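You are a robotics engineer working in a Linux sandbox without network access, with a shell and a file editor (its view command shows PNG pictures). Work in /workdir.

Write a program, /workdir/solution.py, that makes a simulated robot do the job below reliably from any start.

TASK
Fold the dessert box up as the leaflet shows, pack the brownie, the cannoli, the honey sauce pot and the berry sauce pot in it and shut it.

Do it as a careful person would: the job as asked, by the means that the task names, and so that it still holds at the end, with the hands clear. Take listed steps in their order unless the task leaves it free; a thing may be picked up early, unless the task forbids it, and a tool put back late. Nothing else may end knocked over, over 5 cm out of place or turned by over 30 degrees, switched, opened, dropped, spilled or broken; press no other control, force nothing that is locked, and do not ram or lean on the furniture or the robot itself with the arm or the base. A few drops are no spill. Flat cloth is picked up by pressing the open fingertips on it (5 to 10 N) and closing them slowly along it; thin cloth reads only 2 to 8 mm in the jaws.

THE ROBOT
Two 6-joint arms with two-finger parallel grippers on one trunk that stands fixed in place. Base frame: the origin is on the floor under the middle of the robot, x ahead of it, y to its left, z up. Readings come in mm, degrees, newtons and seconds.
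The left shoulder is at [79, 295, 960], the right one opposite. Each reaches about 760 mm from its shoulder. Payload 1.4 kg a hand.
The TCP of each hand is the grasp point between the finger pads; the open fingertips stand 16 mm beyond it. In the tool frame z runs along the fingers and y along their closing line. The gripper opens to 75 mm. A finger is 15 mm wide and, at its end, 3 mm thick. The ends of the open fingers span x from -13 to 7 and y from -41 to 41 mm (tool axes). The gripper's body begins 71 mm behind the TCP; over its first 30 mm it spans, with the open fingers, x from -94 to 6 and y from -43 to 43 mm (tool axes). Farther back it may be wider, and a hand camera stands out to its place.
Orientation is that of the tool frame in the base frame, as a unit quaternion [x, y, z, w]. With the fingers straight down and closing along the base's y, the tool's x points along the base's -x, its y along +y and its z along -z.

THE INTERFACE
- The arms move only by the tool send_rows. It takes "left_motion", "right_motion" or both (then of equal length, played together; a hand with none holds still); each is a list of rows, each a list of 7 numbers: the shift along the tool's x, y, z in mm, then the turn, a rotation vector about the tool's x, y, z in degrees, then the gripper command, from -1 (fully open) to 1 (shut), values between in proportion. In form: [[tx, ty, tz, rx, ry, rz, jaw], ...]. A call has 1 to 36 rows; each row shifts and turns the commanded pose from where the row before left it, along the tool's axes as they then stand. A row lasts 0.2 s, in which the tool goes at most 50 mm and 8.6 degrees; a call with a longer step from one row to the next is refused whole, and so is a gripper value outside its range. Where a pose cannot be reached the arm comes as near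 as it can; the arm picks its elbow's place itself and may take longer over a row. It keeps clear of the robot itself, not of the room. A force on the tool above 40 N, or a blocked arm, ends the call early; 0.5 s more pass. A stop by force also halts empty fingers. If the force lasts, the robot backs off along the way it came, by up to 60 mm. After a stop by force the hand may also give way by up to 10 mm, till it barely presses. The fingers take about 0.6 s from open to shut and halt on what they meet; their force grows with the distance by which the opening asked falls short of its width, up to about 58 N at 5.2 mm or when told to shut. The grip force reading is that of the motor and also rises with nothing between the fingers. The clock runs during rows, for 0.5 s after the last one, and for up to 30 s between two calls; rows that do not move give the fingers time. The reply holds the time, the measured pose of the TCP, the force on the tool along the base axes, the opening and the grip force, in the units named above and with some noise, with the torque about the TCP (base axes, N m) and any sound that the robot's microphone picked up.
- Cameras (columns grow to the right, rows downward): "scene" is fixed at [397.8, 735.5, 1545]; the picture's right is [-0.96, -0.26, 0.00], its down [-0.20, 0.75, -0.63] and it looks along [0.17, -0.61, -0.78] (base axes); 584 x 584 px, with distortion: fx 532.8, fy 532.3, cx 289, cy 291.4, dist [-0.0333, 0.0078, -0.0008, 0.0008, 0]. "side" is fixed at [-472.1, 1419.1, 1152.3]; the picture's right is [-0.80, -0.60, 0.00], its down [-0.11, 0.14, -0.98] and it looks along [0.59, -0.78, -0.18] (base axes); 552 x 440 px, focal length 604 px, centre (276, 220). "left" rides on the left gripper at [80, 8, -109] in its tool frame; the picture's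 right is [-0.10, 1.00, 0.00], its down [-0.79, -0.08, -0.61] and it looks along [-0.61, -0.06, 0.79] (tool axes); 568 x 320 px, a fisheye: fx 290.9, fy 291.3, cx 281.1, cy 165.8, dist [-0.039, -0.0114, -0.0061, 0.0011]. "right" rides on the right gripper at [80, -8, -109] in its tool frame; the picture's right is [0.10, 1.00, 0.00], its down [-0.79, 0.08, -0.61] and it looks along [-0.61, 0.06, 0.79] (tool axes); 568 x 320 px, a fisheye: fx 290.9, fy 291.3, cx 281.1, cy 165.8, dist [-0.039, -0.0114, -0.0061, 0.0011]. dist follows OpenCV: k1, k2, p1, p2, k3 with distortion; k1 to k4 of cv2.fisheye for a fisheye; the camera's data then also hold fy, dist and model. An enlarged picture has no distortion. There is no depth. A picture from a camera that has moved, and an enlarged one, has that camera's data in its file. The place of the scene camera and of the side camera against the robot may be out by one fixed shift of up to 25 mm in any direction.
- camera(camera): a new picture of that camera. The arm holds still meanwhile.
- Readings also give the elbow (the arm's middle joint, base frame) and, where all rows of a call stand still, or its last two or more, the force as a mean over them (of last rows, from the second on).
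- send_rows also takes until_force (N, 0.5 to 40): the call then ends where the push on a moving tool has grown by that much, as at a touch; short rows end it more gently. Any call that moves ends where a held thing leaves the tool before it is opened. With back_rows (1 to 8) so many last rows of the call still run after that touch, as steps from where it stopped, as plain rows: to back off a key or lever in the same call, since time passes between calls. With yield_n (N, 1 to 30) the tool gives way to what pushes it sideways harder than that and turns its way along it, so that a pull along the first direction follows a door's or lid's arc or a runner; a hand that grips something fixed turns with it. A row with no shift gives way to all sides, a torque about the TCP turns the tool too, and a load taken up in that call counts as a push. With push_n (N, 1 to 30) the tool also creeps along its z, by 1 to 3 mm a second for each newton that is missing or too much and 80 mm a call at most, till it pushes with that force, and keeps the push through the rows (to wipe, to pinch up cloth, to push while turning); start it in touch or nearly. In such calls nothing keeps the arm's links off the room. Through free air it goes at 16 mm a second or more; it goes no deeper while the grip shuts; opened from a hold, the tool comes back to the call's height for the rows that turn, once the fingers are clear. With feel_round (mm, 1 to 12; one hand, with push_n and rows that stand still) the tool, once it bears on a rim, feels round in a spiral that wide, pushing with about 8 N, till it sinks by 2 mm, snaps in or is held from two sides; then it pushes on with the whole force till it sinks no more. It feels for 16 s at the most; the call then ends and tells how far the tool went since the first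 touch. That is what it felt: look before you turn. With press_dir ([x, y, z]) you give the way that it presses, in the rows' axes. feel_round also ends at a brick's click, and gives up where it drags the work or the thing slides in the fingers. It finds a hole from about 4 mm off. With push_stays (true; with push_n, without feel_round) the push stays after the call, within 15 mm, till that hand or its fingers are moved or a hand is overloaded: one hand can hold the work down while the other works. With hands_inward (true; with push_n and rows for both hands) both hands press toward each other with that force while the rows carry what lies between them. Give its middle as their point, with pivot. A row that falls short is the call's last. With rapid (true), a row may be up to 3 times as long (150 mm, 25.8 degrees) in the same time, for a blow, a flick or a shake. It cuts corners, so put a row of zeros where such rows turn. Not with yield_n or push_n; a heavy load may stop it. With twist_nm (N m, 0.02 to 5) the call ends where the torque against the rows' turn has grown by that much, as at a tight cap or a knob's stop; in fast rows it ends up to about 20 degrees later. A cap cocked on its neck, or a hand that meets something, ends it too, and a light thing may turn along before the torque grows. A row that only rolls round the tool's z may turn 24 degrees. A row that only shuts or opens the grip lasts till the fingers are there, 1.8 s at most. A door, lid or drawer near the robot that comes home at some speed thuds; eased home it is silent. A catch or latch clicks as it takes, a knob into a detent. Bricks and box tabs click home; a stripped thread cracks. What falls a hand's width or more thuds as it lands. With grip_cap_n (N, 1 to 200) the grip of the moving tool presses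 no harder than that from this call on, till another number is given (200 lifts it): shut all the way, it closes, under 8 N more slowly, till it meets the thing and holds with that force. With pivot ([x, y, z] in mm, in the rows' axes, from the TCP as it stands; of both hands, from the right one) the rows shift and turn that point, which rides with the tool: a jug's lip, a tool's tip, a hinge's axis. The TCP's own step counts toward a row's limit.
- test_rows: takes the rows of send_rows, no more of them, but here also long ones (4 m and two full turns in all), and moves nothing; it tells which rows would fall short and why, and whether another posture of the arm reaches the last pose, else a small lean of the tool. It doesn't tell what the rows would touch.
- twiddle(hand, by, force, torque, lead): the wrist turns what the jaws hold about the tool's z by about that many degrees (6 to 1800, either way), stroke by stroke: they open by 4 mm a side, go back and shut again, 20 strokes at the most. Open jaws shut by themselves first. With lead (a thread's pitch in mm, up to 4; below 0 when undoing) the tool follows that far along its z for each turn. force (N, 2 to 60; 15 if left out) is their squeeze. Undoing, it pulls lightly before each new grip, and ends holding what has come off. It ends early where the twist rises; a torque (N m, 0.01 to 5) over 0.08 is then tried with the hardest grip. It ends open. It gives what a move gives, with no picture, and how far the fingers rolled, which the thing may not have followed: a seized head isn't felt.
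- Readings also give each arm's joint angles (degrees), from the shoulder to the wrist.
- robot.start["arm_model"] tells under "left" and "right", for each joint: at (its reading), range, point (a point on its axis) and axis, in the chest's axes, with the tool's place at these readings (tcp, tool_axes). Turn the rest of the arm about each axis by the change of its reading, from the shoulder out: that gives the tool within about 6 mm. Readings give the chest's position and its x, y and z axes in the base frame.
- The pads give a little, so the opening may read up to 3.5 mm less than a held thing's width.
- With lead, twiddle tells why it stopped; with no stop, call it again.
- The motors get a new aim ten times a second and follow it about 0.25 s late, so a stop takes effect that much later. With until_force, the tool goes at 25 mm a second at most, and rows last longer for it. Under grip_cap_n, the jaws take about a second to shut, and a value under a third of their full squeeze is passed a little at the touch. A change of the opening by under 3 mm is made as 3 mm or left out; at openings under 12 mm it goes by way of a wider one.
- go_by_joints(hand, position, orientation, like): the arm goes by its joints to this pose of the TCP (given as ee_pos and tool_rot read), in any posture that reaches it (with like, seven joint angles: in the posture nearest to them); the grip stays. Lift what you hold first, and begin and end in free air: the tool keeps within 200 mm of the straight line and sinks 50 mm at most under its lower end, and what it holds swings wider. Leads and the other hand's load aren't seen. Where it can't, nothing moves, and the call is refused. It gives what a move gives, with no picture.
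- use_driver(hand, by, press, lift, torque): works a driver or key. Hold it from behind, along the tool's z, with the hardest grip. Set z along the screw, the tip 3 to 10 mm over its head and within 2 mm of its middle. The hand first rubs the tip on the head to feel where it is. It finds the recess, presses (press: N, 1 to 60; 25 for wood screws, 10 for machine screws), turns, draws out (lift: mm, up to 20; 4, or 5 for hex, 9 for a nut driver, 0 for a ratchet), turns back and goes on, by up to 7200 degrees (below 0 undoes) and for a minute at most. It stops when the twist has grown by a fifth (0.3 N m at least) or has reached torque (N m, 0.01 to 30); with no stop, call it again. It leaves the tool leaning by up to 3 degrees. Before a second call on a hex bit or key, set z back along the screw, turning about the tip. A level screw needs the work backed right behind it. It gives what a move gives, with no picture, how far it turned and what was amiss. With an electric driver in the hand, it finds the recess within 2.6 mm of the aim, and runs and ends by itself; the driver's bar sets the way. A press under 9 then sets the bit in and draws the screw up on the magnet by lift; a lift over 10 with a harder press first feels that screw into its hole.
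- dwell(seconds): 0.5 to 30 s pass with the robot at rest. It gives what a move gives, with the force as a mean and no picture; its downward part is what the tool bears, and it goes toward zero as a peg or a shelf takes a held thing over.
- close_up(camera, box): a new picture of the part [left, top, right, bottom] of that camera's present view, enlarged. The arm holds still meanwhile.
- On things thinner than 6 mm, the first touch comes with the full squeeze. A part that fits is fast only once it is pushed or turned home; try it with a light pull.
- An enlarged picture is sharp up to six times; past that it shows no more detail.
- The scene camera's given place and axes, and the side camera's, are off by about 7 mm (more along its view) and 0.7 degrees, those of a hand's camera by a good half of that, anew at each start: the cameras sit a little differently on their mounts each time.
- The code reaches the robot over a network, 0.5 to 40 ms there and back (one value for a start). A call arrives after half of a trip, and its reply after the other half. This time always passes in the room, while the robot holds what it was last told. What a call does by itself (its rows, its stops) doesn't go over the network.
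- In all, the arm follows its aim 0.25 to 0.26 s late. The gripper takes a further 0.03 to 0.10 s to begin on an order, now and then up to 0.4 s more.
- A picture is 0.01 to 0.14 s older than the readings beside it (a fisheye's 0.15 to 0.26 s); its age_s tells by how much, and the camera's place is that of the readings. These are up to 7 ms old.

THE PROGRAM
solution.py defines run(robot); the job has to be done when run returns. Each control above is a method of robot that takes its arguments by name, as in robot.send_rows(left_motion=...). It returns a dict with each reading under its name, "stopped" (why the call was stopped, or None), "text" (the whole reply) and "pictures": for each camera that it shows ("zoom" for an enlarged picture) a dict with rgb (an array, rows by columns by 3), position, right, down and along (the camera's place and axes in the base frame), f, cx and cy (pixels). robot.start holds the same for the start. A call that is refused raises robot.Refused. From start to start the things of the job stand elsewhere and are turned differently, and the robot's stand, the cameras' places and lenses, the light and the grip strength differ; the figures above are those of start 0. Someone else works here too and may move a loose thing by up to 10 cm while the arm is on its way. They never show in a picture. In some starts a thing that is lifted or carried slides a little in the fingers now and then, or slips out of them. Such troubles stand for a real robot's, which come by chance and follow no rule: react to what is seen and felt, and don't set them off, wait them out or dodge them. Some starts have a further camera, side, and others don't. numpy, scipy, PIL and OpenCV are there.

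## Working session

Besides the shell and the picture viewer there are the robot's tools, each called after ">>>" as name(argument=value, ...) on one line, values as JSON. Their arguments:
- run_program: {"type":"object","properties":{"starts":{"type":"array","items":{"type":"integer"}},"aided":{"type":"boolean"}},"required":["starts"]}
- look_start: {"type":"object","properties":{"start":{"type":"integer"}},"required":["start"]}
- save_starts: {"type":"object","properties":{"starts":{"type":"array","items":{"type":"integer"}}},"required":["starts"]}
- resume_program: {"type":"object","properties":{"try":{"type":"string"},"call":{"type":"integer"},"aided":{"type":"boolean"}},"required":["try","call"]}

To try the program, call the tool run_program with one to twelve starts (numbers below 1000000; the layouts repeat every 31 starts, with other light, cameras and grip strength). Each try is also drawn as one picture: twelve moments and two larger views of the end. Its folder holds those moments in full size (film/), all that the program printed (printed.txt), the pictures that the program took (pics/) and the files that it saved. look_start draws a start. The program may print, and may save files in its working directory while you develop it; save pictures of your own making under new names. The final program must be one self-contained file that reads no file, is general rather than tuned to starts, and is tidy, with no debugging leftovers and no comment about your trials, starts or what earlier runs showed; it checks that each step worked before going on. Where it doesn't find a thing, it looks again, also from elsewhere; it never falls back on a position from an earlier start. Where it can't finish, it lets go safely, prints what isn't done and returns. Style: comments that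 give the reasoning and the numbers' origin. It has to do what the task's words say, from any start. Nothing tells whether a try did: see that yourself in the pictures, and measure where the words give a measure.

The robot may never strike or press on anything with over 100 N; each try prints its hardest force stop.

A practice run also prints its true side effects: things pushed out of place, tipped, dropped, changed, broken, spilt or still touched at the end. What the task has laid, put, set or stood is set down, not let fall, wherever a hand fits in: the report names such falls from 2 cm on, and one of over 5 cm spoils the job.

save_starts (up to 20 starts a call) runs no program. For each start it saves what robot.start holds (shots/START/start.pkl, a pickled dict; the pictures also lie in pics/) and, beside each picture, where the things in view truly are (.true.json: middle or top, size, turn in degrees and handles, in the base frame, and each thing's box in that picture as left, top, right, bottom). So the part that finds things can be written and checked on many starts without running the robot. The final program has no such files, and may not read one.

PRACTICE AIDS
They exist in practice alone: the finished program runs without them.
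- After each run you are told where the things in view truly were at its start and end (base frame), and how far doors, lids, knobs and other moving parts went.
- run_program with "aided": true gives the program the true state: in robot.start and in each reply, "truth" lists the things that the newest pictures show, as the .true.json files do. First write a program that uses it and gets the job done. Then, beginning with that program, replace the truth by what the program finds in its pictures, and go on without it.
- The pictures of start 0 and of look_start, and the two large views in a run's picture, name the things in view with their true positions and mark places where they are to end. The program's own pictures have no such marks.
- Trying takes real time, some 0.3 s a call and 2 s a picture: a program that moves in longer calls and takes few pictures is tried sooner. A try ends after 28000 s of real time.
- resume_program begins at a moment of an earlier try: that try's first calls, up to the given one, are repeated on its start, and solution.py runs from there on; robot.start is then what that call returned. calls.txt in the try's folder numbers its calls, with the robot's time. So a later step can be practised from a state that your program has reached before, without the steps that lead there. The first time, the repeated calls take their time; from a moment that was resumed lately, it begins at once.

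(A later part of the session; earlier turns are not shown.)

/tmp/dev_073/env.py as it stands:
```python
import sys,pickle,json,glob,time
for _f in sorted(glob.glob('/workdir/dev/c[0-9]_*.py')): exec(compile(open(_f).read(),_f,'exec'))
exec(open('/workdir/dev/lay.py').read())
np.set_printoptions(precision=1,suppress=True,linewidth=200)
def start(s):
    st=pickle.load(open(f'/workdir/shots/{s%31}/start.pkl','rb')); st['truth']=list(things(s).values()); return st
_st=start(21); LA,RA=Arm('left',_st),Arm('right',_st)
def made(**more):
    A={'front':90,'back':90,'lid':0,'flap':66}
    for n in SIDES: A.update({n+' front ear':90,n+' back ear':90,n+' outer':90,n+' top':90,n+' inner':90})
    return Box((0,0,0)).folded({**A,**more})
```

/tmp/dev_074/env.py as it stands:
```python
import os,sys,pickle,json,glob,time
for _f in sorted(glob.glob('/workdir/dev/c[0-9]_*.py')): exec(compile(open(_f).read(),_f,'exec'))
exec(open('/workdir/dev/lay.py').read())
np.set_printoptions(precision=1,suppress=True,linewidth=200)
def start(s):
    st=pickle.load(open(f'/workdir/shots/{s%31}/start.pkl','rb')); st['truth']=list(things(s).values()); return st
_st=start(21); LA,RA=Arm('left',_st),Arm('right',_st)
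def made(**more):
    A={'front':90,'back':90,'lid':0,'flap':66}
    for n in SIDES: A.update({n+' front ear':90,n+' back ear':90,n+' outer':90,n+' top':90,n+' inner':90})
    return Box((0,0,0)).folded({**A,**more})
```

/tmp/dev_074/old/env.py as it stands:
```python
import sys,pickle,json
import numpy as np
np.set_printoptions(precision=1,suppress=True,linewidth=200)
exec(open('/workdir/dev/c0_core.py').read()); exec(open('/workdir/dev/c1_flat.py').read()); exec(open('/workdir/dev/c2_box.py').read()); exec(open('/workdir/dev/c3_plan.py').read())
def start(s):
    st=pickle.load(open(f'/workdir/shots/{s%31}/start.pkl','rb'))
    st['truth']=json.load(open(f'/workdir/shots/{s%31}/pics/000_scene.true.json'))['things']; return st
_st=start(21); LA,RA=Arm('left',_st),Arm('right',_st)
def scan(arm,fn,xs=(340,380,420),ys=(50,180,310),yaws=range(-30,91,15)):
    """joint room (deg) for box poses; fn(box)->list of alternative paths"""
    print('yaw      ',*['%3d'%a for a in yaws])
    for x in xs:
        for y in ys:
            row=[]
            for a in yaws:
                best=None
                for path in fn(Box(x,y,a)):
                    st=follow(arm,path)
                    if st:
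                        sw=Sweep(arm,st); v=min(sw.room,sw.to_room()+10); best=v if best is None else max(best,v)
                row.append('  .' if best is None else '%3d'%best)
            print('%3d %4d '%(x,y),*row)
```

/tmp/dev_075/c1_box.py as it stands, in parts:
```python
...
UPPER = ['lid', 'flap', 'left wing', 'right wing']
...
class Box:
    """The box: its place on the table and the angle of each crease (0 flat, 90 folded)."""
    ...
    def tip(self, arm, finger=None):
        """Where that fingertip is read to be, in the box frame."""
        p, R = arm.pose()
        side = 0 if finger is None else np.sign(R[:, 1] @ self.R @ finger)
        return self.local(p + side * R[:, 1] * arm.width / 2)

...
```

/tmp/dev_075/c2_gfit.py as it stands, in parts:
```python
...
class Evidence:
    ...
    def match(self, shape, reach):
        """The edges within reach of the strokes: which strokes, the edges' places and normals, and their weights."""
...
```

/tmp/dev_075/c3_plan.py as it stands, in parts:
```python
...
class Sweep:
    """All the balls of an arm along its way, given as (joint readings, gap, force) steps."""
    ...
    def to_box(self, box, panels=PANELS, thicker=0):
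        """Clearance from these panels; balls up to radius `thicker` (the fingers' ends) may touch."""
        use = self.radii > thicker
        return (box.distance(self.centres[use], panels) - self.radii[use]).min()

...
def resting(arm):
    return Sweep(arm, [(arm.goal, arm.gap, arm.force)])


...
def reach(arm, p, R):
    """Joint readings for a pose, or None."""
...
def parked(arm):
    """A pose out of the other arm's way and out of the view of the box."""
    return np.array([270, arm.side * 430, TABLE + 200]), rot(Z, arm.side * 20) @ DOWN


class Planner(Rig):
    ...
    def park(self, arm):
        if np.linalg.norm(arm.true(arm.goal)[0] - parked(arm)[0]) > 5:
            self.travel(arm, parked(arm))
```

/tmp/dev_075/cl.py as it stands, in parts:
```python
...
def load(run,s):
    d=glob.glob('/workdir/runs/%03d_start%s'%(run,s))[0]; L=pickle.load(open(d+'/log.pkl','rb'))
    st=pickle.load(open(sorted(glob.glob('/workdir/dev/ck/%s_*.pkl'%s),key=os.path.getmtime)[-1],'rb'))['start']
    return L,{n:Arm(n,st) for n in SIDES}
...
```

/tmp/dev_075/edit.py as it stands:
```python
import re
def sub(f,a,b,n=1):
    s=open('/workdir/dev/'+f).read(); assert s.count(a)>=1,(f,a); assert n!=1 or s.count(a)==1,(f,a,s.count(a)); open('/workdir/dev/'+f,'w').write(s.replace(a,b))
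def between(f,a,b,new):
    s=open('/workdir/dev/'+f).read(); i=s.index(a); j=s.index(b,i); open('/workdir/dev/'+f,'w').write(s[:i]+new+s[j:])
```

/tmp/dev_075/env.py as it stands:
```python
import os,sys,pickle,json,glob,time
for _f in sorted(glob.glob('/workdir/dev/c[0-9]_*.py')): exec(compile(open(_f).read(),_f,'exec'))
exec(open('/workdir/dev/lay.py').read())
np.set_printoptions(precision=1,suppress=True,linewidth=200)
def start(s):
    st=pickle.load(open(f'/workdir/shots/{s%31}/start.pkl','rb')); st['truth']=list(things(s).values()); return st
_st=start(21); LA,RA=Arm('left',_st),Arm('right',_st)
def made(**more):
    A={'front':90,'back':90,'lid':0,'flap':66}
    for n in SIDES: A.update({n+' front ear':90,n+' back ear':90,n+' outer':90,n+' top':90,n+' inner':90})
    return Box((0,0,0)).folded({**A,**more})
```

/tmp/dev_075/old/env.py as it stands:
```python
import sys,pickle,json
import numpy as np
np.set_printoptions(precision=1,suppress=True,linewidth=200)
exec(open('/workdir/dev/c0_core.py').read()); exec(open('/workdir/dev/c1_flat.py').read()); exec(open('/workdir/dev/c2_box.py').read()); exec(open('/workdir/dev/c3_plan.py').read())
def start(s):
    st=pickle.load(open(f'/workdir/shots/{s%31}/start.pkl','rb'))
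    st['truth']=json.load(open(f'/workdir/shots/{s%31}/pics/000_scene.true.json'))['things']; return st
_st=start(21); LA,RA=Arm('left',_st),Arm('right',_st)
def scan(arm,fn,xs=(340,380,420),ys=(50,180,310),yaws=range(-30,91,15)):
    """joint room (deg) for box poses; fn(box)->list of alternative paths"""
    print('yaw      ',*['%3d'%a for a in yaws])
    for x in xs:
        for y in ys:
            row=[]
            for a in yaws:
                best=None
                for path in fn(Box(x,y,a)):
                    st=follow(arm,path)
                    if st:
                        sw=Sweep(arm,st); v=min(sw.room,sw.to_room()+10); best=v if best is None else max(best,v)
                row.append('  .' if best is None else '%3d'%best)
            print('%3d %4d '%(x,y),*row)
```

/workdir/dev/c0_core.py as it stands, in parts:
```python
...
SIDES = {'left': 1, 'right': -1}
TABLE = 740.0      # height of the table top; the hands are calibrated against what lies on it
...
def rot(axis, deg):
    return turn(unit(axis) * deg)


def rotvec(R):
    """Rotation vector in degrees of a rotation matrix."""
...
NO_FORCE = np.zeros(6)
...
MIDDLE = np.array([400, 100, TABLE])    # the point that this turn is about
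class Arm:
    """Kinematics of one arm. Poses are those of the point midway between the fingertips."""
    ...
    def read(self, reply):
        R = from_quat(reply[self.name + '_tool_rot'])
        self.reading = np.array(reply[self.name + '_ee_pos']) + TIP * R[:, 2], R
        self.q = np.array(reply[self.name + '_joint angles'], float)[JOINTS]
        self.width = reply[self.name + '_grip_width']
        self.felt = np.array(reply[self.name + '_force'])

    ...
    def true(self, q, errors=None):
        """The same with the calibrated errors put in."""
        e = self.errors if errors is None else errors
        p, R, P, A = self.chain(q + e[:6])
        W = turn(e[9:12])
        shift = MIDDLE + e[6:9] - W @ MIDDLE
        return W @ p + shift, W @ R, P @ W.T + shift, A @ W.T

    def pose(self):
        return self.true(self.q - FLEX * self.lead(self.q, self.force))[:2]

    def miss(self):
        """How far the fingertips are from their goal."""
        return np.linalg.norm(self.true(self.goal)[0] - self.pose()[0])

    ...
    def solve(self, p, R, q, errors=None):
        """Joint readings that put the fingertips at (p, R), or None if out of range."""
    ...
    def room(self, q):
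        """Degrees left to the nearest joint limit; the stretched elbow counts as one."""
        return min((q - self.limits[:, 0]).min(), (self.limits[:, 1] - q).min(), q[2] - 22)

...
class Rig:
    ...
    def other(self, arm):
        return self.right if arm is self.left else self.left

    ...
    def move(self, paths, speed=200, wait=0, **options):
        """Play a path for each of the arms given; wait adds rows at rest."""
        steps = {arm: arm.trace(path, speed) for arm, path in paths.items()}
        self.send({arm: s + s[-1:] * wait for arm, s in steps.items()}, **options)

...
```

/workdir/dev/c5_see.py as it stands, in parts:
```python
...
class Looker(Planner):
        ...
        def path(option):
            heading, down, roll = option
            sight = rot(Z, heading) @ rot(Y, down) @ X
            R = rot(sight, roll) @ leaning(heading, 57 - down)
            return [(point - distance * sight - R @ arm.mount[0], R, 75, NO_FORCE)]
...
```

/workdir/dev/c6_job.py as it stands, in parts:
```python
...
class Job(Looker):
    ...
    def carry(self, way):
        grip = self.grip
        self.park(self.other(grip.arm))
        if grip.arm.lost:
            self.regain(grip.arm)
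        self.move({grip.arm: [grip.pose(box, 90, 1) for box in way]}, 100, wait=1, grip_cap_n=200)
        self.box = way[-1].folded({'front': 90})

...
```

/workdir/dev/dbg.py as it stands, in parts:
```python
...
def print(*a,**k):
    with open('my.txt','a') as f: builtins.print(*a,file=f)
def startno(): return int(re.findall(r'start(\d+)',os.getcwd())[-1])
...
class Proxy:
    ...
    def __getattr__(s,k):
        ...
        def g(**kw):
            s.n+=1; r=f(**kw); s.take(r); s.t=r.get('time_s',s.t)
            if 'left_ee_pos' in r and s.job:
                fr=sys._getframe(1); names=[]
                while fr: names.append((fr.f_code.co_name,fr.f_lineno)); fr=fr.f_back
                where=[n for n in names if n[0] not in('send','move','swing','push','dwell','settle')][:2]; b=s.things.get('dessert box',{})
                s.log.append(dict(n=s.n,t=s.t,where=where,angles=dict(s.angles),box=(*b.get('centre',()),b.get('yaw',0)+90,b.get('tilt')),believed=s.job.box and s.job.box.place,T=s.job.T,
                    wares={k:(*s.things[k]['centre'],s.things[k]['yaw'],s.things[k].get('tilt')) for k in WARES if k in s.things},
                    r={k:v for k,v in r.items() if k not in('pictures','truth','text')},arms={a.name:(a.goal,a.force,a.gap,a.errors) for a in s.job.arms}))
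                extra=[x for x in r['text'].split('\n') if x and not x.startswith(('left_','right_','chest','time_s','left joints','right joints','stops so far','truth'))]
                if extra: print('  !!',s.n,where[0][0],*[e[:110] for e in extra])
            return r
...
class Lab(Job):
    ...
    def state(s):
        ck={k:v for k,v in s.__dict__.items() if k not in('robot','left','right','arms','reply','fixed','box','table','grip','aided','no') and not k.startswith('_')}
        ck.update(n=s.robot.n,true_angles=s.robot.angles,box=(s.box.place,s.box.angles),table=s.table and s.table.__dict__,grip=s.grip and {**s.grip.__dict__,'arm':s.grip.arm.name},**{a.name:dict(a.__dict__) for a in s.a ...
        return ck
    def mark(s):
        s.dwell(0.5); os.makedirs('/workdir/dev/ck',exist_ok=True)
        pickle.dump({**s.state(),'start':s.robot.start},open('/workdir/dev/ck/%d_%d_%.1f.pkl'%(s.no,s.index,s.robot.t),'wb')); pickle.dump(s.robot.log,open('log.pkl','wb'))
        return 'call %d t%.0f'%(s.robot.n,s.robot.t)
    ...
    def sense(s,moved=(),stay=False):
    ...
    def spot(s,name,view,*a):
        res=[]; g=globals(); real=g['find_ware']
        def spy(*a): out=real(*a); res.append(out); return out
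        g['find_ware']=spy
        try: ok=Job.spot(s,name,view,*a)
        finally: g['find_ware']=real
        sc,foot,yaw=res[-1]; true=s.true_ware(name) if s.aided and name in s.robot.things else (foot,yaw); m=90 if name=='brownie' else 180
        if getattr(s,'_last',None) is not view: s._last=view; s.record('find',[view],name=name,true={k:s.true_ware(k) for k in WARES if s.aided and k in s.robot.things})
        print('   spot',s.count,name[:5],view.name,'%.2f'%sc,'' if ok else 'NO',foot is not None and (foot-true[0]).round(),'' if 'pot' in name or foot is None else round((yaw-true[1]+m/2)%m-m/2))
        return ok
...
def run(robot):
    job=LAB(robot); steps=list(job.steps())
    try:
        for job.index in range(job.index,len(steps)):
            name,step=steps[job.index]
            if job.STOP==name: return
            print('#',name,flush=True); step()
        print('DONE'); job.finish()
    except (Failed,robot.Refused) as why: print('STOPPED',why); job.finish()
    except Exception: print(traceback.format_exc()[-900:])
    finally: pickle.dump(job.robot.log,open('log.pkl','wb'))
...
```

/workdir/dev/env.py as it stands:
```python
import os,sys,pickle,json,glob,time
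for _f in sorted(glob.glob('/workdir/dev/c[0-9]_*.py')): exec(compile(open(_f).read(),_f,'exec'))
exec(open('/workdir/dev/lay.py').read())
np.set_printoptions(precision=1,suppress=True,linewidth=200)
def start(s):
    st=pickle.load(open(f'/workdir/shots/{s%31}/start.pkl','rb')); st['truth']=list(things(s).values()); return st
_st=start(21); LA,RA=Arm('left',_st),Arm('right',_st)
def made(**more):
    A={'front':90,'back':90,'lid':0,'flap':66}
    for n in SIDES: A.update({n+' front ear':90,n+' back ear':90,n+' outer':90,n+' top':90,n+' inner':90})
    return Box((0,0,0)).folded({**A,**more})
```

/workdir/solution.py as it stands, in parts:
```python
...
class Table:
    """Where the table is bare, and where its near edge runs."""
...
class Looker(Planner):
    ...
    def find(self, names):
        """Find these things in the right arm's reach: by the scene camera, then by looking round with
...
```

View /workdir/start0/pics/000_side.png

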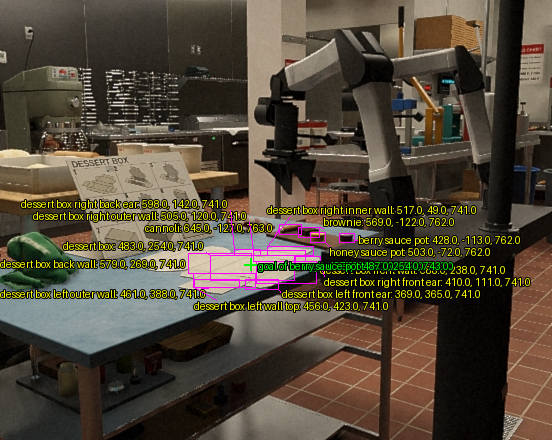

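```bash
cd /workdir; cat > /tmp/ln2.py <<'E'
exec(open('/workdir/dev/env.py').read())
out=[]
for d in sorted(glob.glob('/workdir/runs/07[2-5]_start*')):
    s=int(d.split('start')[1])
    if not os.path.exists(d+'/log.pkl'): continue
    L=pickle.load(open(d+'/log.pkl','rb')); st=pickle.load(open(glob.glob('/workdir/dev/ck/%s_*.pkl'%s)[0],'rb'))['start']
    A={n:Arm(n,st) for n in SIDES}
    for a,e in zip(L,L[1:]):
        if e['where'][0][0]!='carry' or e['angles'].get('back',0)<60: continue
        for n,arm in A.items(): arm.goal,arm.force,arm.gap,arm.errors=e['arms'][n]; arm.read(e['r'])
        arm=[x for x in A.values() if x.force.any()]
        if not arm: continue
        arm=arm[0]; other=A['left' if arm.name=='right' else 'right']
        p,R=arm.true(arm.goal)[:2]; t=e['box']; T=e['T']; tb=Box((*(rot(Z,T[2])@(np.array([*t[:2],TABLE])-MIDDLE)+MIDDLE)[:2]+T[:2],t[3]+T[2]))
        # box rigidly attached to goal pose, from previous call
        arm.goal,arm.force,arm.gap,arm.errors=a['arms'][arm.name]; p0,R0=arm.true(arm.goal)[:2]; t0=a['box']; b0=Box((*(rot(Z,T[2])@(np.array([*t0[:2],TABLE])-MIDDLE)+MIDDLE)[:2]+T[:2],t0[3]+T[2]))
        arm.goal,arm.force,arm.gap,arm.errors=e['arms'][arm.name]
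        yaw=rotvec(R@R0.T)[2]; c=rot(Z,yaw)@(b0.p-p0)+p; box=Box((c[0],c[1],b0.place[2]+yaw),a['angles'])
        out.append((round(Sweep(arm,[(arm.goal,0,NO_FORCE)]).to_box(box,UPPER,25)),round(Sweep(arm,[(arm.goal,0,NO_FORCE)]).to_box(box,UPPER,4)),round(resting(other).to_box(box)),round(arm.miss()),t[4],arm.name,d[14:],e['n'],box.place.round()))
print(len(out))
for o in sorted(out,key=lambda o:o[0])[:14]: print(o)
print()
for o in sorted(out,key=lambda o:-o[3])[:10]: print(o)
print()
for o in sorted(out,key=lambda o:o[2])[:6]: print(o)
E
python3 /tmp/ln2.py
```

```text
224
(-23, -23, 460, 4, 0, 'left', '073_start88', 143, array([361., 275.,  -4.]))
(-22, -22, 524, 3, 0, 'left', '073_start63', 131, array([515., 276., -22.]))
(-21, -21, 464, 7, 0, 'left', '075_start93', 188, array([425., 252., -10.]))
(-20, -20, 480, 7, 0, 'left', '073_start65', 152, array([424., 256.,  -4.]))
(-20, -20, 506, 3, 0, 'left', '074_start121', 132, array([396., 315.,  -5.]))
(-20, -20, 425, 7, 0, 'left', '075_start98', 150, array([426., 216.,  -3.]))
(-19, -19, 507, 4, 0, 'left', '073_start68', 187, array([471., 276., -16.]))
(-19, -19, 516, 5, 0, 'left', '074_start102', 119, array([467., 296., -16.]))
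(-18, -18, 421, 2, 0, 'left', '073_start76', 189, array([418., 212.,  -5.]))
(-18, -18, 449, 16, 1, 'left', '073_start79', 150, array([407., 210.,  -3.]))
(-18, -18, 492, 2, 0, 'left', '074_start99', 176, array([441., 274., -17.]))
(-17, -17, 439, 3, 0, 'left', '074_start100', 151, array([423., 210.,  -4.]))
(-16, -16, 505, 10, 0, 'left', '074_start123', 211, array([455., 292., -11.]))
(-15, -15, 477, 6, 0, 'left', '073_start83', 137, array([428., 253., -10.]))

(126, 78, 378, 43, 0, 'left', '074_start121', 529, array([423.,  59.,   6.]))
(25, 25, 63, 42, 17, 'right', '075_start99', 163, array([380., 296.,   2.]))
(127, 83, 383, 40, 0, 'left', '074_start121', 530, array([428.,  63.,   6.]))
(98, 61, 369, 39, 2, 'left', '074_start121', 570, array([444., 103., -18.]))
(92, 41, 409, 36, 1, 'left', '074_start100', 634, array([433., 100., -10.]))
(126, 84, 369, 35, 0, 'left', '074_start120', 531, array([442.,  40.,   6.]))
(59, 24, 405, 34, 8, 'left', '074_start100', 582, array([427., 100., -16.]))
(87, 34, 366, 34, 0, 'left', '074_start121', 591, array([406., 111., -23.]))
(71, 38, 377, 32, 2, 'left', '074_start117', 549, array([438., 113., -18.]))
(84, 47, 381, 31, 2, 'left', '074_start117', 570, array([434., 117., -20.]))

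(25, 25, 63, 42, 17, 'right', '075_start99', 163, array([380., 296.,   2.]))
(24, 24, 115, 7, 0, 'right', '074_start117', 147, array([433., 253.,  -4.]))
(8, 8, 129, 10, 0, 'right', '072_start44', 164, array([451., 229., -10.]))
(40, 40, 148, 7, 0, 'right', '073_start74', 126, array([429., 218.,  -4.]))
(41, 41, 148, 9, 0, 'right', '075_start120', 152, array([433., 221.,  -4.]))
(39, 39, 150, 9, 0, 'right', '073_start81', 140, array([427., 213.,  -4.]))
```

```bash
cd /workdir; cat > /tmp/t1.py <<'E'
exec(open('/workdir/dev/env.py').read())
for s in (0,5,22):
  st=start(s)
  for n in SIDES:
    arm=Arm(n,st); p,R=parked(arm); q0=reach(arm,p,R)
    print(s,n,q0.round(),round(arm.room(q0)),end=' | ')
    for sh in ((0,120,30),(0,120,50),(0,140,20)):
        q=arm.solve(p+np.array(sh)*[1,arm.side,1],R,q0); print(q is not None and (q.round(),round(arm.room(q))),end=' ')
    print()
E
python3 /tmp/t1.py; cat > /tmp/e5.py <<'E'
exec(open('/workdir/dev/edit.py').read())
sub('c6_job.py','''        grip = self.grip
        self.park(self.other(grip.arm))
        if grip.arm.lost:
''','''        grip, idle = self.grip, self.other(self.grip.arm)
        self.park(idle)
        if min(map(resting(idle).to_box, way)) < 50:        # the upright lid might brush that hand
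            p, R = parked(idle)
            self.move({idle: [(p + [0, 120 * idle.side, 30], R)]})
        if grip.arm.lost:
''')
E
python3 /tmp/e5.py; ./mk.sh; export OMP_NUM_THREADS=1 OPENBLAS_NUM_THREADS=1; cat dev/fake.py | sed -n 1,200p | grep -n "def \|argv"; (timeout 500 python3 dev/fake.py 0 22 26 14 6 & timeout 500 python3 dev/fake.py 4 7 19 12 28; wait)
```

```text
0 left [-30.   4. 106.  70.  90. -10.] 18 | (array([-47.,  21.,  79.,  81.,  90., -27.]), 7) (array([-47.,  21.,  73.,  85.,  90., -27.]), 3) (array([-49.,  24.,  76.,  80.,  90., -29.]), 8) 
0 right [-30.   4. 106.  70.  90. -10.] 18 | (array([-46.,  21.,  79.,  81.,  90., -26.]), 7) (array([-46.,  21.,  73.,  85.,  90., -26.]), 3) (array([-49.,  24.,  76.,  80.,  90., -29.]), 8) 
5 left [-30.   4. 106.  70.  90. -10.] 18 | (array([-47.,  21.,  79.,  81.,  90., -27.]), 7) (array([-47.,  21.,  73.,  85.,  90., -27.]), 3) (array([-49.,  24.,  76.,  80.,  90., -29.]), 8) 
5 right [-30.   4. 106.  70.  90. -10.] 18 | (array([-47.,  21.,  78.,  81.,  90., -27.]), 7) (array([-47.,  21.,  73.,  85.,  90., -27.]), 3) (array([-49.,  24.,  76.,  80.,  90., -29.]), 8) 
22 left [-30.   4. 106.  70.  90. -10.] 18 | (array([-47.,  21.,  79.,  81.,  90., -27.]), 7) (array([-47.,  21.,  73.,  85.,  90., -27.]), 3) (array([-49.,  24.,  76.,  80.,  90., -29.]), 8) 
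22 right [-30.   4. 106.  70.  90. -10.] 18 | (array([-47.,  21.,  78.,  81.,  90., -27.]), 7) (array([-47.,  21.,  73.,  85.,  90., -27.]), 3) (array([-49.,  24.,  76.,  80.,  90., -29.]), 8) 
5:V='v' in sys.argv
9:    def __init__(s,st): s.start=st; s.a={h:Arm(h,st) for h in SIDES}; s.r=dict(st); s.r['text']='time_s'; s.r['stopped']=None; s.n=0
10:    def send_rows(s,**k):
37:    def go_by_joints(s,**k): return s.r
38:    def dwell(s,seconds): s.r['time_s']+=seconds; return s.r
42:def fake_table(s,box):
50:    def look_round(s):
52:    def sense(s,creases=(),stay=False):
54:    def look(s,arm): return None
55:    def enlarged(s,*a): return 1
56:    def spot(s,name,*a):
58:    def site(s,liked,rate):
60:        def r(b):
67:    def best(s,plan):
70:    def drag(s,p): s.log.append('DRAG%d'%(s.box.place[0]-p[0])); Job.drag(s,p)
71:    def take(s,g): s.log.append(g.arm.name[0].upper()); Job.take(s,g)
72:    def carry(s,w):
76:def go(no):
85:    for a in sys.argv[1:]:
0 685s 58cpu 137MB DRAG28 tf(430,166,50):-3/5 n25 L bw(430,166,50):-3/5 n8 [raise_back -3] rw(405,255,-4):17/29 n4 L L rw(410,150,5):11/32 n4 R pb(445,130,39):11/25 n7 L R rw(420,110,-5):17/27 n2 L ll(435,170,-20):12/35 n24 R
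  FAKE travel right ['travel', 'lift_side'] [ 40.  -3. 296.]
  FAKE travel left ['travel', 'approach'] [ 11.  -1. 475.]
4 670s 63cpu 137MB tf(385,226,50):6/14 n23 rw(390,335,-4):4/78 n19 L L rw(425,190,17):7/37 n44 lw(410,150,4):19/31 n4 R pb(355,170,27):13/36 n4 L lw(355,170,27):1/36 n2 R rw(420,150,-5):17/26 n3 L ll(405,170,-38):9/36 n60 R
7 617s 19cpu 148MB tf(400,166,50):13/23 n5 rw(420,215,-4):17/54 n2 R L lw(410,90,4):19/69 n5 R R L ll(435,110,-20):12/71 n2
19 617s 14cpu 148MB tf(385,146,50):12/60 n2 rw(420,215,-4):17/144 n2 R L lw(410,90,4):19/134 n5 R R L ll(435,110,-20):12/135 n2
  FAKE travel right ['travel', 'pick'] [ -6.  62. 334.]
22 700s 49cpu 148MB tf(430,226,56):-4/4 n11 bw(430,226,56):-4/4 n6 [raise_back -4] rw(390,275,-4):3/14 n13 L L rw(410,170,5):11/22 n4 R pb(385,130,-3):-7/3 n17 L lw(440,170,28):18/29 n9 L R rw(420,170,-5):17/37 n3 L ll(435,210,-26):12/27 n33 R
12 614s 18cpu 148MB tf(400,146,44):15/25 n5 {route -10} rw(420,215,-4):17/92 n2 R L lw(410,90,4):19/82 n5 R R L ll(435,110,-20):12/83 n2
26 685s 64cpu 148MB tf(415,186,50):0/14 n22 L bw(415,186,50):0/14 n3 rw(450,315,-16):6/76 n20 L L rw(410,170,17):-3/30 n39 [roll_side -11] lw(410,130,-2):11/24 n4 R pb(385,150,27):19/24 n7 L R rw(420,130,-5):17/27 n3 L ll(435,190,-20):12/80 n43 R
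28 662s 64cpu 158MB tf(400,186,56):-3/18 n22 L bw(400,186,56):-3/18 n10 [raise_back -3] rw(450,295,-16):12/73 n13 L L rw(425,130,11):8/19 n35 R pb(415,130,45):19/33 n4 L lw(410,110,16):18/21 n6 R L ll(435,170,-20):12/71 n37
14 643s 45cpu 158MB DRAG21 tf(445,86,62):-2/19 n22 L bw(445,86,62):-2/19 n4 [raise_back -2] rw(420,215,-4):17/44 n2 L L lw(410,90,4):19/34 n4 R R L ll(435,110,-20):12/35 n2
6 679s 36cpu 158MB tf(370,206,50):13/26 n8 L rw(450,275,-16):12/62 n14 L L rw(410,130,5):11/30 n2 R pb(415,110,39):19/22 n4 L R rw(420,110,-5):17/25 n2 L ll(435,150,-32):12/60 n35 R
```

```bash
cd /workdir; sed -i 's/p + \[0, 120 \* idle.side, 30\]/p + [0, 105 * idle.side, 35]/' dev/c6_job.py; for r in 073 074 075; do for d in runs/${r}_start*; do echo $d $(( $(stat -c %Y $d/my.txt) - $(stat -c %Y $d/solution.py) )) $(grep -o " t[0-9]*$" $d/my.txt | tail -1) $(grep -A400 "# the left wing" $d/my.txt | grep -o " t[0-9]*$" | head -1) $(grep -c DONE $d/my.txt); done; done; tail -5 dev/dbg.py; sed -n '/# the left wing/,$p' runs/075_start100/my.txt | cut -c1-140; cat runs/075_start100/printed.txt | tail -5
```

```text
runs/073_start62 424 t106 0
runs/073_start63 7193 t1035 t804 0
runs/073_start65 8526 t1342 t975 1
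runs/073_start68 7333 t1048 0
runs/073_start71 7220 t992 0
runs/073_start74 7110 t1130 t840 1
runs/073_start76 6488 t1016 t863 1
runs/073_start79 5024 t862 0
runs/073_start81 5959 t944 t782 1
runs/073_start83 7949 t1012 0
runs/073_start85 7402 t1020 t779 0
runs/073_start88 6137 t980 t838 1
runs/074_start100 8381 t1135 t793 0
runs/074_start102 7615 t995 t769 1
runs/074_start115 983 0
runs/074_start117 7973 t1044 t840 1
runs/074_start118 9223 t1141 t860 1
runs/074_start120 7825 t1155 t814 0
runs/074_start121 8578 t1152 t776 1
runs/074_start122 8136 t1034 t741 1
runs/074_start123 9813 t1293 t1023 1
runs/074_start93 872 t166 0
runs/074_start98 7406 t873 0
runs/074_start99 8593 t1082 t873 0
runs/075_start100 9226 t1162 t883 1
runs/075_start115 7488 t966 0
runs/075_start120 8762 t1012 t754 0
runs/075_start93 10138 t1167 t946 0
runs/075_start98 9269 t1053 t822 0
runs/075_start99 10177 t1146 t872 0
        print('DONE'); job.finish()
    except (Failed,robot.Refused) as why: print('STOPPED',why); job.finish()
    except Exception: print(traceback.format_exc()[-900:])
    finally: pickle.dump(job.robot.log,open('log.pkl','wb'))
LAB=Lab
# the left wing
  site (410,90,10) 19/77 n2
  59 arrange (411,90,10) off(1,1,0)    
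  60 attempt (406,88,12) off(-4,-2,2)  lw=100 h1   call 533 t883
# the right wing
  61 release (407,88,12) off(1,-1,0)    
  !! 539 travel left hand out of reach, approached as far as the arm can: row 14 (row 14: the arm would meet the robot's body;
trying again: out of reach
  !! 540 let_go left hand out of reach, approached as far as the arm can: row 1 (row 1: the arm would meet the robot's body; s
drawing back: out of reach
  62 attempt (407,88,12) off(0,0,0)  rw=-1 h1   call 548 t904
  !! 556 arrange left hand out of reach, approached as far as the arm can: row 2 (row 2: the arm would meet the robot's body; s
trying again: out of reach
  64 attempt (405,90,11) off(-3,2,-1)  rw=-0 h1   call 563 t922
  site (420,110,-5) 20/82 n1
  65 arrange (418,109,-5) off(-2,-1,0)    
  66 attempt (419,112,-5) off(2,3,0)  rw=21    call 587 t962
  site (390,110,-5) 17/68 n1
  67 arrange (399,114,-4) off(9,4,0)    
  68 attempt (399,117,-3) off(0,3,1)  rw=21 h1   call 614 t1007
  site (420,70,-5) 12/44 n1
  69 arrange (428,80,-4) off(9,10,0)    
  70 attempt (433,80,-3) off(4,0,1)  rw=25    call 637 t1047
  site (405,110,-17) 14/65 n1
  71 arrange (408,106,-17) off(4,-3,-1)    
  72 attempt (405,108,-19) off(-3,2,-2)  rw=100 h1   call 664 t1093
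# lowering the lid
  73 release (410,108,-20) off(5,0,-1)    
  75 attempt (411,107,-20) off(1,-1,0)  lid=39    call 682 t1123
# shutting the lid
  77 attempt (400,114,-22) off(-11,7,-2)  lid=92 tuck=86 lw=92[102] rw=92[102]    call 705 t1162
DONE
```

```bash
cd /workdir; head -12 runs/075_start120/calls.txt | cut -c1-200; python3 - <<'E'
import re,collections
for s in (120,93):
    L=open('/workdir/runs/075_start%d/calls.txt'%s).read().split('\n'); c=collections.Counter(); n=collections.Counter(); pt=0
    rows=[]
    for l in L:
        m=re.match(r'\s*(\d+)\D+?([a-z_]+).*?([\d.]+) ?s',l)
        if m: rows.append((m[2],float(m[3])))
    for (k,t),(k2,t2) in zip(rows,rows[1:]): c[k2]+=t2-t; n[k2]+=1
    print({k:(round(v),n[k]) for k,v in c.items()})
E
```

```text
1 0.1 s camera
2 0.1 s camera
3 2.9 s send_rows
4 2.9 s camera
5 8.2 s send_rows
6 8.2 s camera
7 12.0 s send_rows
8 12.0 s camera
9 15.0 s send_rows
10 15.0 s camera
11 20.2 s send_rows
12 22.7 s send_rows
{}
{}
```

```bash
cd /workdir; python3 - <<'E'
import re,collections,pickle
for s in (120,93):
    rows=[(l.split()[3],float(l.split()[1])) for l in open('/workdir/runs/075_start%d/calls.txt'%s) if len(l.split())>3]
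    c=collections.Counter(); n=collections.Counter()
    for (k,t),(k2,t2) in zip(rows,rows[1:]): key=k2 if k2!='send_rows' else 'rows after '+k; c[key]+=t2-t; n[key]+=1
    print({k:(round(v),n[k]) for k,v in c.items()})
    L=pickle.load(open('/workdir/runs/075_start%d/log.pkl'%s,'rb')); c=collections.Counter(); n=collections.Counter()
    for a,e in zip(L,L[1:]): c[e['where'][0][0]]+=e['t']-a['t']; n[e['where'][0][0]]+=1
    print([(k,round(v),n[k]) for k,v in c.most_common(22)])
E
```

```text
{'camera': (0, 33), 'rows after camera': (70, 24), 'rows after send_rows': (523, 311), 'close_up': (13, 129), 'rows after close_up': (134, 38), 'dwell': (144, 42), 'rows after dwell': (121, 40), 'go_by_joints': (11, 4), 'rows after go_by_joints': (9, 4)}
[('travel', 238, 61), ('curl', 86, 38), ('fold_ear', 81, 34), ('fold_wing', 79, 35), ('urge', 66, 48), ('pick', 57, 41), ('survey', 57, 15), ('mark', 47, 26), ('lift_side', 43, 22), ('pack', 41, 31), ('take', 38, 26), ('raise_back', 36, 16), ('let_go', 32, 13), ('carry', 28, 9), ('roll_side', 24, 11), ('lean_lid', 13, 6), ('arrange', 12, 8), ('regain', 11, 4), ('release', 10, 7), ('raise_flap', 8, 3), ('press_side', 7, 4), ('bear', 6, 3)]
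{'camera': (0, 34), 'rows after camera': (73, 23), 'rows after send_rows': (594, 353), 'close_up': (12, 145), 'rows after close_up': (166, 46), 'dwell': (137, 41), 'rows after dwell': (155, 38), 'go_by_joints': (22, 7), 'rows after go_by_joints': (22, 7)}
[('travel', 311, 66), ('curl', 97, 44), ('fold_ear', 79, 34), ('fold_wing', 67, 30), ('survey', 61, 15), ('urge', 55, 40), ('pack', 55, 48), ('pick', 55, 39), ('mark', 46, 26), ('take', 45, 31), ('lift_side', 43, 22), ('carry', 40, 13), ('let_go', 39, 16), ('raise_back', 36, 16), ('bear', 29, 14), ('roll_side', 27, 12), ('regain', 22, 7), ('press_side', 16, 8), ('arrange', 13, 9), ('lean_lid', 13, 6), ('release', 12, 9), ('raise_flap', 8, 3)]
```

```bash
cd /workdir; python3 - <<'E'
exec(open('/workdir/dev/edit.py').read())
sub('dbg.py',"def startno(): return int(re.findall(r'start(\\d+)',os.getcwd())[-1])","def startno(): return int((['0']+re.findall(r'start(\\d+)',os.getcwd()))[-1])")
sub('dbg.py',"            s.n+=1; r=f(**kw)","            if s.t>1180: raise RuntimeError('cut at 1180 s')\n            s.n+=1; r=f(**kw)")
sub('dbg.py',"os.makedirs('/workdir/dev/ck',exist_ok=True)\n        pickle.dump({**s.state(),'start':s.robot.start},open('/workdir/dev/ck/%d_%d_%.1f.pkl'%(s.no,s.index,s.robot.t),'wb'));","pickle.dump({**s.state(),'start':s.robot.start},open('state.pkl','wb'));")
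sub('dbg.py',"s.dwell(0.5); pickle.dump","pickle.dump")
sub('dbg.py',"believed=s.job.box and s.job.box.place,","believed=s.job.box and s.job.box.place,bangles=s.job.box and s.job.box.angles,bwares=dict(s.job.wares),")
sub('dbg.py',"(foot-true[0]).round(),","(foot-true[0]*s.aided).round(),")
sub('dbg.py',"print('#',name,flush=True)","print('#',name,'t%.0f'%job.robot.t,flush=True)")
sub('dbg.py',"print('DONE');","print('DONE t%.0f'%job.robot.t);")
E
grep -n "def mark" -A4 dev/dbg.py; grep -n "px.t>0.01" -B2 -A2 dev/dbg.py | cut -c1-160; ./mk.sh; export OMP_NUM_THREADS=1 OPENBLAS_NUM_THREADS=1; python3 dev/fake.py 13; python3 -m pyflakes solution.py 2>/dev/null | head; mkdir -p /tmp/smoke/x_start7 && cd /tmp/smoke/x_start7 && cat > t.py <<'E'
import pickle,sys,glob,numpy as np
sys.path.insert(0,'/workdir'); import solution as S
st=pickle.load(open(glob.glob('/workdir/dev/ck/120_*.pkl')[0],'rb'))['start']; st.pop('truth',None)
class R:
    start=st
    class Refused(Exception): pass
    def close_up(s,camera,box):
        v=s.views.pop(0); import cv2
        pic=dict(rgb=cv2.imdecode(v['png'],1),position=v['p'],right=v['R'][:,0],down=v['R'][:,1],along=v['R'][:,2],f=v['f'][0],cx=v['centre'][0],cy=v['centre'][1]); return {'pictures':{'zoom':pic}}
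    def dwell(s,seconds): return dict(st,text='time_s',stopped=None)
r=R(); job=S.Lab(r); d=pickle.load(open('/workdir/runs/075_start120/see032.pkl','rb')); print(d['kind'],[v['name'] for v in d['views']])
s=d['state']; job.box=S.Box(*s['box']); job.parting=s['parting']; job.locked=s['locked']; job.mounts={k:(np.zeros(3),np.eye(3)) for k in s['mounts']}
r.views=[v for v in d['views'] if v['name'] in job.mounts]*3; job.table=S.Table.__new__(S.Table)
def attempt(): job.sense(['lid'],True)
job.dwell(1); attempt()
d=pickle.load(open('/workdir/runs/075_start115/see039.pkl','rb')); job.parting=d['state']['parting']; job.box=S.Box(*d['state']['box']); r.views=d['views']; job.park=lambda a:0
job.find(set(S.WARES)); print(job.wares); print(open('my.txt').read())
E
python3 t.py
```

```text
57:    def mark(s):
58-        pickle.dump({**s.state(),'start':s.robot.start},open('state.pkl','wb')); pickle.dump(s.robot.log,open('log.pkl','wb'))
59-        return 'call %d t%.0f'%(s.robot.n,s.robot.t)
60-    def ours(s,xy,yaw): return (*(rot(Z,s.T[2])@(np.array([*xy[:2],TABLE])-MIDDLE)+MIDDLE)[:2]+s.T[:2],yaw+s.T[2])
61-    def true_box(s):
42-    def __init__(s,robot):
43-        s.no=startno(); px=Proxy(robot); s.index=0; s.T=np.zeros(3); s.count=0; s.aided='truth' in robot.start
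44:        if px.t>0.01:
45-            fs=[f for f in sorted(glob.glob('/workdir/dev/ck/%d_*.pkl'%s.no),key=os.path.getmtime) if abs(float(f.split('_')[-1][:-4])-px.t)<0.3]
46-            ck=pickle.load(open(fs[-1],'rb')); cur=px.start; px.start=ck.pop('start'); Job.__init__(s,px); s.reply=cur; px.n=ck.pop('n'); px.angles={**ck.pop
13 658s 20cpu 136MB tf(400,146,44):15/25 n5 R rw(420,215,-10):12/73 n5 R L rw(410,130,5):11/80 n2 R pb(415,30,15):19/24 n2 L R rw(420,110,-5):17/90 n2 L ll(435,110,-20):12/83 n2
sense ['scene', 'side']
Traceback (most recent call last):
  File "/tmp/smoke/x_start7/t.py", line 17, in <module>
    job.find(set(S.WARES)); print(job.wares); print(open('my.txt').read())
    ~~~~~~~~^^^^^^^^^^^^^^
  File "/workdir/solution.py", line 1743, in find
    if name in names - found and self.spot(name, view, area, 330, least, [self.wares[other][0] for other in found]):
                                 ~~~~~~~~~^^^^^^^^^^^^^^^^^^^^^^^^^^^^^^^^^^^^^^^^^^^^^^^^^^^^^^^^^^^^^^^^^^^^^^^^^
  File "/workdir/solution.py", line 2580, in spot
    if getattr(s,'_last',None) is not view: s._last=view; s.record('find',[view],name=name,true={k:s.true_ware(k) for k in WARES if s.aided and k in s.robot.things})
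                                                          ~~~~~~~~^^^^^^^^^^^^^^^^^^^^^^^^^^^^^^^^^^^^^^^^^^^^^^^^^^^^^^^^^^^^^^^^^^^^^^^^^^^^^^^^^^^^^^^^^^^^^^^^^^^
  File "/workdir/solution.py", line 2547, in record
    pickle.dump(dict(kind=kind,views=[pack_view(v) for v in views],state=st,things=dict(s.robot.things),age={k:s.robot.n-v for k,v in s.robot.when.items()},**more),open('see%03d.pkl'%s.count,'wb'))
    ~~~~~~~~~~~^^^^^^^^^^^^^^^^^^^^^^^^^^^^^^^^^^^^^^^^^^^^^^^^^^^^^^^^^^^^^^^^^^^^^^^^^^^^^^^^^^^^^^^^^^^^^^^^^^^^^^^^^^^^^^^^^^^^^^^^^^^^^^^^^^^^^^^^^^^^^^^^^^^^^^^^^^^^^^^^^^^^^^^^^^^^^^^^^^^^^^
_pickle.PicklingError: Can't pickle <function <lambda> at 0x7f5f886dd940>: attribute lookup <lambda> on __main__ failed
```

```bash
cd /tmp/smoke/x_start7; rm -f my.txt; sed -i 's/job.park=lambda a:0/S.Lab.park=lambda s,a:0/' t.py; export OMP_NUM_THREADS=1 OPENBLAS_NUM_THREADS=1; python3 t.py; wc /workdir/solution.py /workdir/dev/c[0-9]_*.py; cp -r /workdir/dev /tmp/dev_076
```

```text
sense ['scene', 'side']
{'berry sauce pot': (array([426., -72., 752.]), 0), 'honey sauce pot': (array([481., -15., 752.]), 0), 'cannoli': (array([641., -24., 752.]), np.int64(100)), 'brownie': (array([565., -43., 752.]), np.int64(86))}
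  1 attempt (424,74,3) off(1,1,0)  lid=-13    call 3 t0
   spot 2 berry scene 0.82  [426. -72. 752.] 
   spot 2 honey scene 0.93  [481. -15. 752.] 
   spot 2 canno scene 0.60  [641. -24. 752.] 0
   spot 2 brown scene 0.80  [565. -43. 752.] 0

  2603  19102 144703 /workdir/solution.py
   489   3365  23211 /workdir/dev/c0_core.py
   107    746   5275 /workdir/dev/c1_box.py
   149   1113   8007 /workdir/dev/c2_flat.py
   192   1618  11999 /workdir/dev/c2_gfit.py
   221   1429  10378 /workdir/dev/c3_plan.py
   300   3103  18932 /workdir/dev/c4_paths.py
   101    969   6192 /workdir/dev/c4_wares.py
   195   1490  11931 /workdir/dev/c5_see.py
   725   4675  39467 /workdir/dev/c6_job.py
  5082  37610 280095 total
```

```bash
cd /workdir; cat > /tmp/ln3.py <<'E'
exec(open('/workdir/dev/env.py').read())
for d in sorted(glob.glob('/workdir/runs/07[45]_start*')):
    s=int(d.split('start')[1])
    if not os.path.exists(d+'/log.pkl'): continue
    L=pickle.load(open(d+'/log.pkl','rb')); st=pickle.load(open(glob.glob('/workdir/dev/ck/%s_*.pkl'%s)[0],'rb'))['start']
    A={n:Arm(n,st) for n in SIDES}; o=[]
    for a,e in zip(L,L[1:]):
        if e['where'][0][0]!='carry' or e['angles'].get('left inner',0)<80: continue
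        for n,arm in A.items(): arm.goal,arm.force,arm.gap,arm.errors=e['arms'][n]; arm.read(e['r'])
        arm=[x for x in A.values() if x.force.any()]
        if not arm: continue
        arm=arm[0]; t=e['box']; T=e['T']; box=Box((*(rot(Z,T[2])@(np.array([*t[:2],TABLE])-MIDDLE)+MIDDLE)[:2]+T[:2],t[3]+T[2]))
        R=box.R.T@arm.pose()[1]; tip=box.tip(arm)
        o.append('%d:%s%s tx%+.0f tip(%d,%d) m%.0f'%(e['n'],arm.name[0],'F' if abs(tip[0]+64)<14 and abs(R[0,1])>.7 else 'S',R[1,0],tip[0],tip[1],arm.miss()))
    print(d[14:],' | '.join(o))
E
python3 /tmp/ln3.py; cat > /tmp/gr.py <<'E'
import re
s=open('/workdir/dev/fake.py').read().replace("s.log.append(g.arm.name[0].upper())","s.log.append(g.arm.name[0].upper()+str((g.wall[0],g.side,g.along,round(g.at))).replace(' ','').replace(\"'\",''))")
open('/workdir/dev/fake.py','w').write(s)
E
python3 /tmp/gr.py; export OMP_NUM_THREADS=1 OPENBLAS_NUM_THREADS=1; (python3 dev/fake.py 7 27 & python3 dev/fake.py 28 24; wait)
```

```text
074_start100 509:lF tx+1 tip(-63,39) m3 | 523:lF tx-1 tip(-62,67) m29 | 582:lF tx-1 tip(-70,39) m34 | 608:lF tx-1 tip(-65,39) m20 | 634:lF tx-1 tip(-66,68) m36 | 660:lF tx-1 tip(-66,64) m28
074_start102 307:lF tx+1 tip(-60,34) m4 | 454:rS tx+0 tip(-16,-101) m5 | 490:lF tx+1 tip(-60,40) m2 | 504:lF tx-1 tip(-61,60) m24
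074_start115 
074_start117 365:lF tx+1 tip(-60,34) m2 | 513:lF tx+1 tip(-60,40) m3 | 549:lF tx-1 tip(-62,68) m32 | 570:lF tx-1 tip(-63,67) m31
074_start118 361:lF tx+1 tip(-65,34) m3 | 538:lF tx+1 tip(-64,37) m2 | 552:lF tx-1 tip(-63,64) m30
074_start120 531:lF tx-1 tip(-69,89) m35
074_start121 317:lF tx+1 tip(-62,35) m4 | 476:rS tx-0 tip(-24,-100) m9 | 496:rS tx-0 tip(-24,-100) m8 | 529:lF tx-1 tip(-61,87) m43 | 530:lF tx-1 tip(-61,85) m40 | 570:lF tx-1 tip(-62,71) m39 | 591:lF tx-1 tip(-62,69) m34
074_start122 478:rS tx+0 tip(-25,-100) m3 | 503:rS tx-0 tip(-24,-103) m5 | 538:lF tx+1 tip(-65,37) m3 | 552:lF tx-1 tip(-63,65) m27
074_start123 467:lF tx+1 tip(-62,34) m2 | 603:rS tx-0 tip(-21,-103) m4 | 636:lF tx+1 tip(-63,33) m2 | 650:lF tx-1 tip(-63,64) m27
074_start93 
074_start98 
074_start99 381:lF tx+1 tip(-62,36) m2 | 534:rS tx+0 tip(-34,-101) m8 | 554:rS tx-0 tip(-31,-103) m4 | 578:rS tx+0 tip(-32,-105) m5 | 603:rS tx-0 tip(-31,-101) m5
075_start100 508:rS tx-0 tip(-19,-100) m2 | 566:lS tx-0 tip(-14,100) m3 | 589:lS tx-0 tip(-14,98) m5 | 616:lS tx+0 tip(-13,97) m9 | 639:lS tx-0 tip(-13,100) m4
075_start115 394:rS tx+0 tip(-13,-100) m8
075_start120 471:lF tx+1 tip(-65,36) m4 | 521:lS tx+0 tip(-9,102) m2 | 548:lS tx+0 tip(-12,100) m8 | 571:lS tx-0 tip(-10,104) m4 | 598:lS tx+0 tip(-11,101) m8
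075_start93 397:lF tx+1 tip(-66,38) m3 | 571:lS tx+0 tip(-14,100) m3 | 598:lS tx+0 tip(-15,101) m2 | 613:lS tx-0 tip(-15,101) m3 | 640:lS tx+0 tip(-15,100) m4 | 663:lS tx-0 tip(-15,99) m4
075_start98 344:lF tx+1 tip(-65,37) m3 | 503:lF tx+1 tip(-65,35) m3 | 535:lS tx+0 tip(-8,100) m3 | 563:lS tx+0 tip(-10,98) m7 | 590:lS tx+0 tip(-9,98) m5 | 617:lS tx-0 tip(-10,102) m5
075_start99 369:lF tx+1 tip(-61,34) m3 | 526:lF tx+1 tip(-61,38) m4 | 549:lS tx+0 tip(-11,98) m5 | 576:lS tx+0 tip(-13,98) m7 | 606:lS tx+0 tip(-11,101) m4 | 629:lS tx-0 tip(-13,99) m6 | 656:lS tx+0 tip(-12,97) m6
7 617s 22cpu 137MB tf(400,166,50):13/23 n5 rw(420,215,-4):17/54 n2 R(f,1,25,-35) L(f,1,-25,65) lw(410,90,4):19/69 n5 R(r,-1,35,-15) R(r,-1,35,-15) L(f,-1,-35,50) ll(435,110,-20):12/71 n2
27 609s 17cpu 148MB tf(370,126,50):14/45 n3 rw(420,215,-4):13/115 n2 R(f,1,25,-35) L(f,1,-25,65) lw(410,90,4):19/118 n5 R(r,-1,35,-15) R(r,-1,35,-15) L(f,-1,-35,50) ll(435,110,-20):12/135 n2
28 662s 68cpu 137MB tf(400,186,56):-3/18 n22 L(f,-1,0,35) bw(400,186,56):-3/18 n10 [raise_back -3] rw(450,295,-16):12/73 n13 L(f,-1,15,50) L(f,1,-25,50) rw(425,130,11):8/19 n35 R(r,-1,35,-15) pb(415,130,45):19/33 n4 L(f,-1,-25,35) lw(410,110,16):18/21 n6 R(r,-1,35,-15) L(f,-1,-25,35) ll(435,170,-20):12/71 n37
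24 656s 24cpu 148MB tf(385,146,50):12/42 n2 R(f,1,25,-65) rw(435,235,-10):11/86 n20 R(f,1,25,-50) L(f,1,-25,65) rw(410,130,5):11/87 n2 R(r,-1,35,-15) pb(415,50,27):18/28 n3 L(f,-1,-25,35) R(r,-1,35,-15) rw(420,110,-5):17/98 n2 L(f,-1,-35,50) ll(435,110,-20):12/87 n2
```

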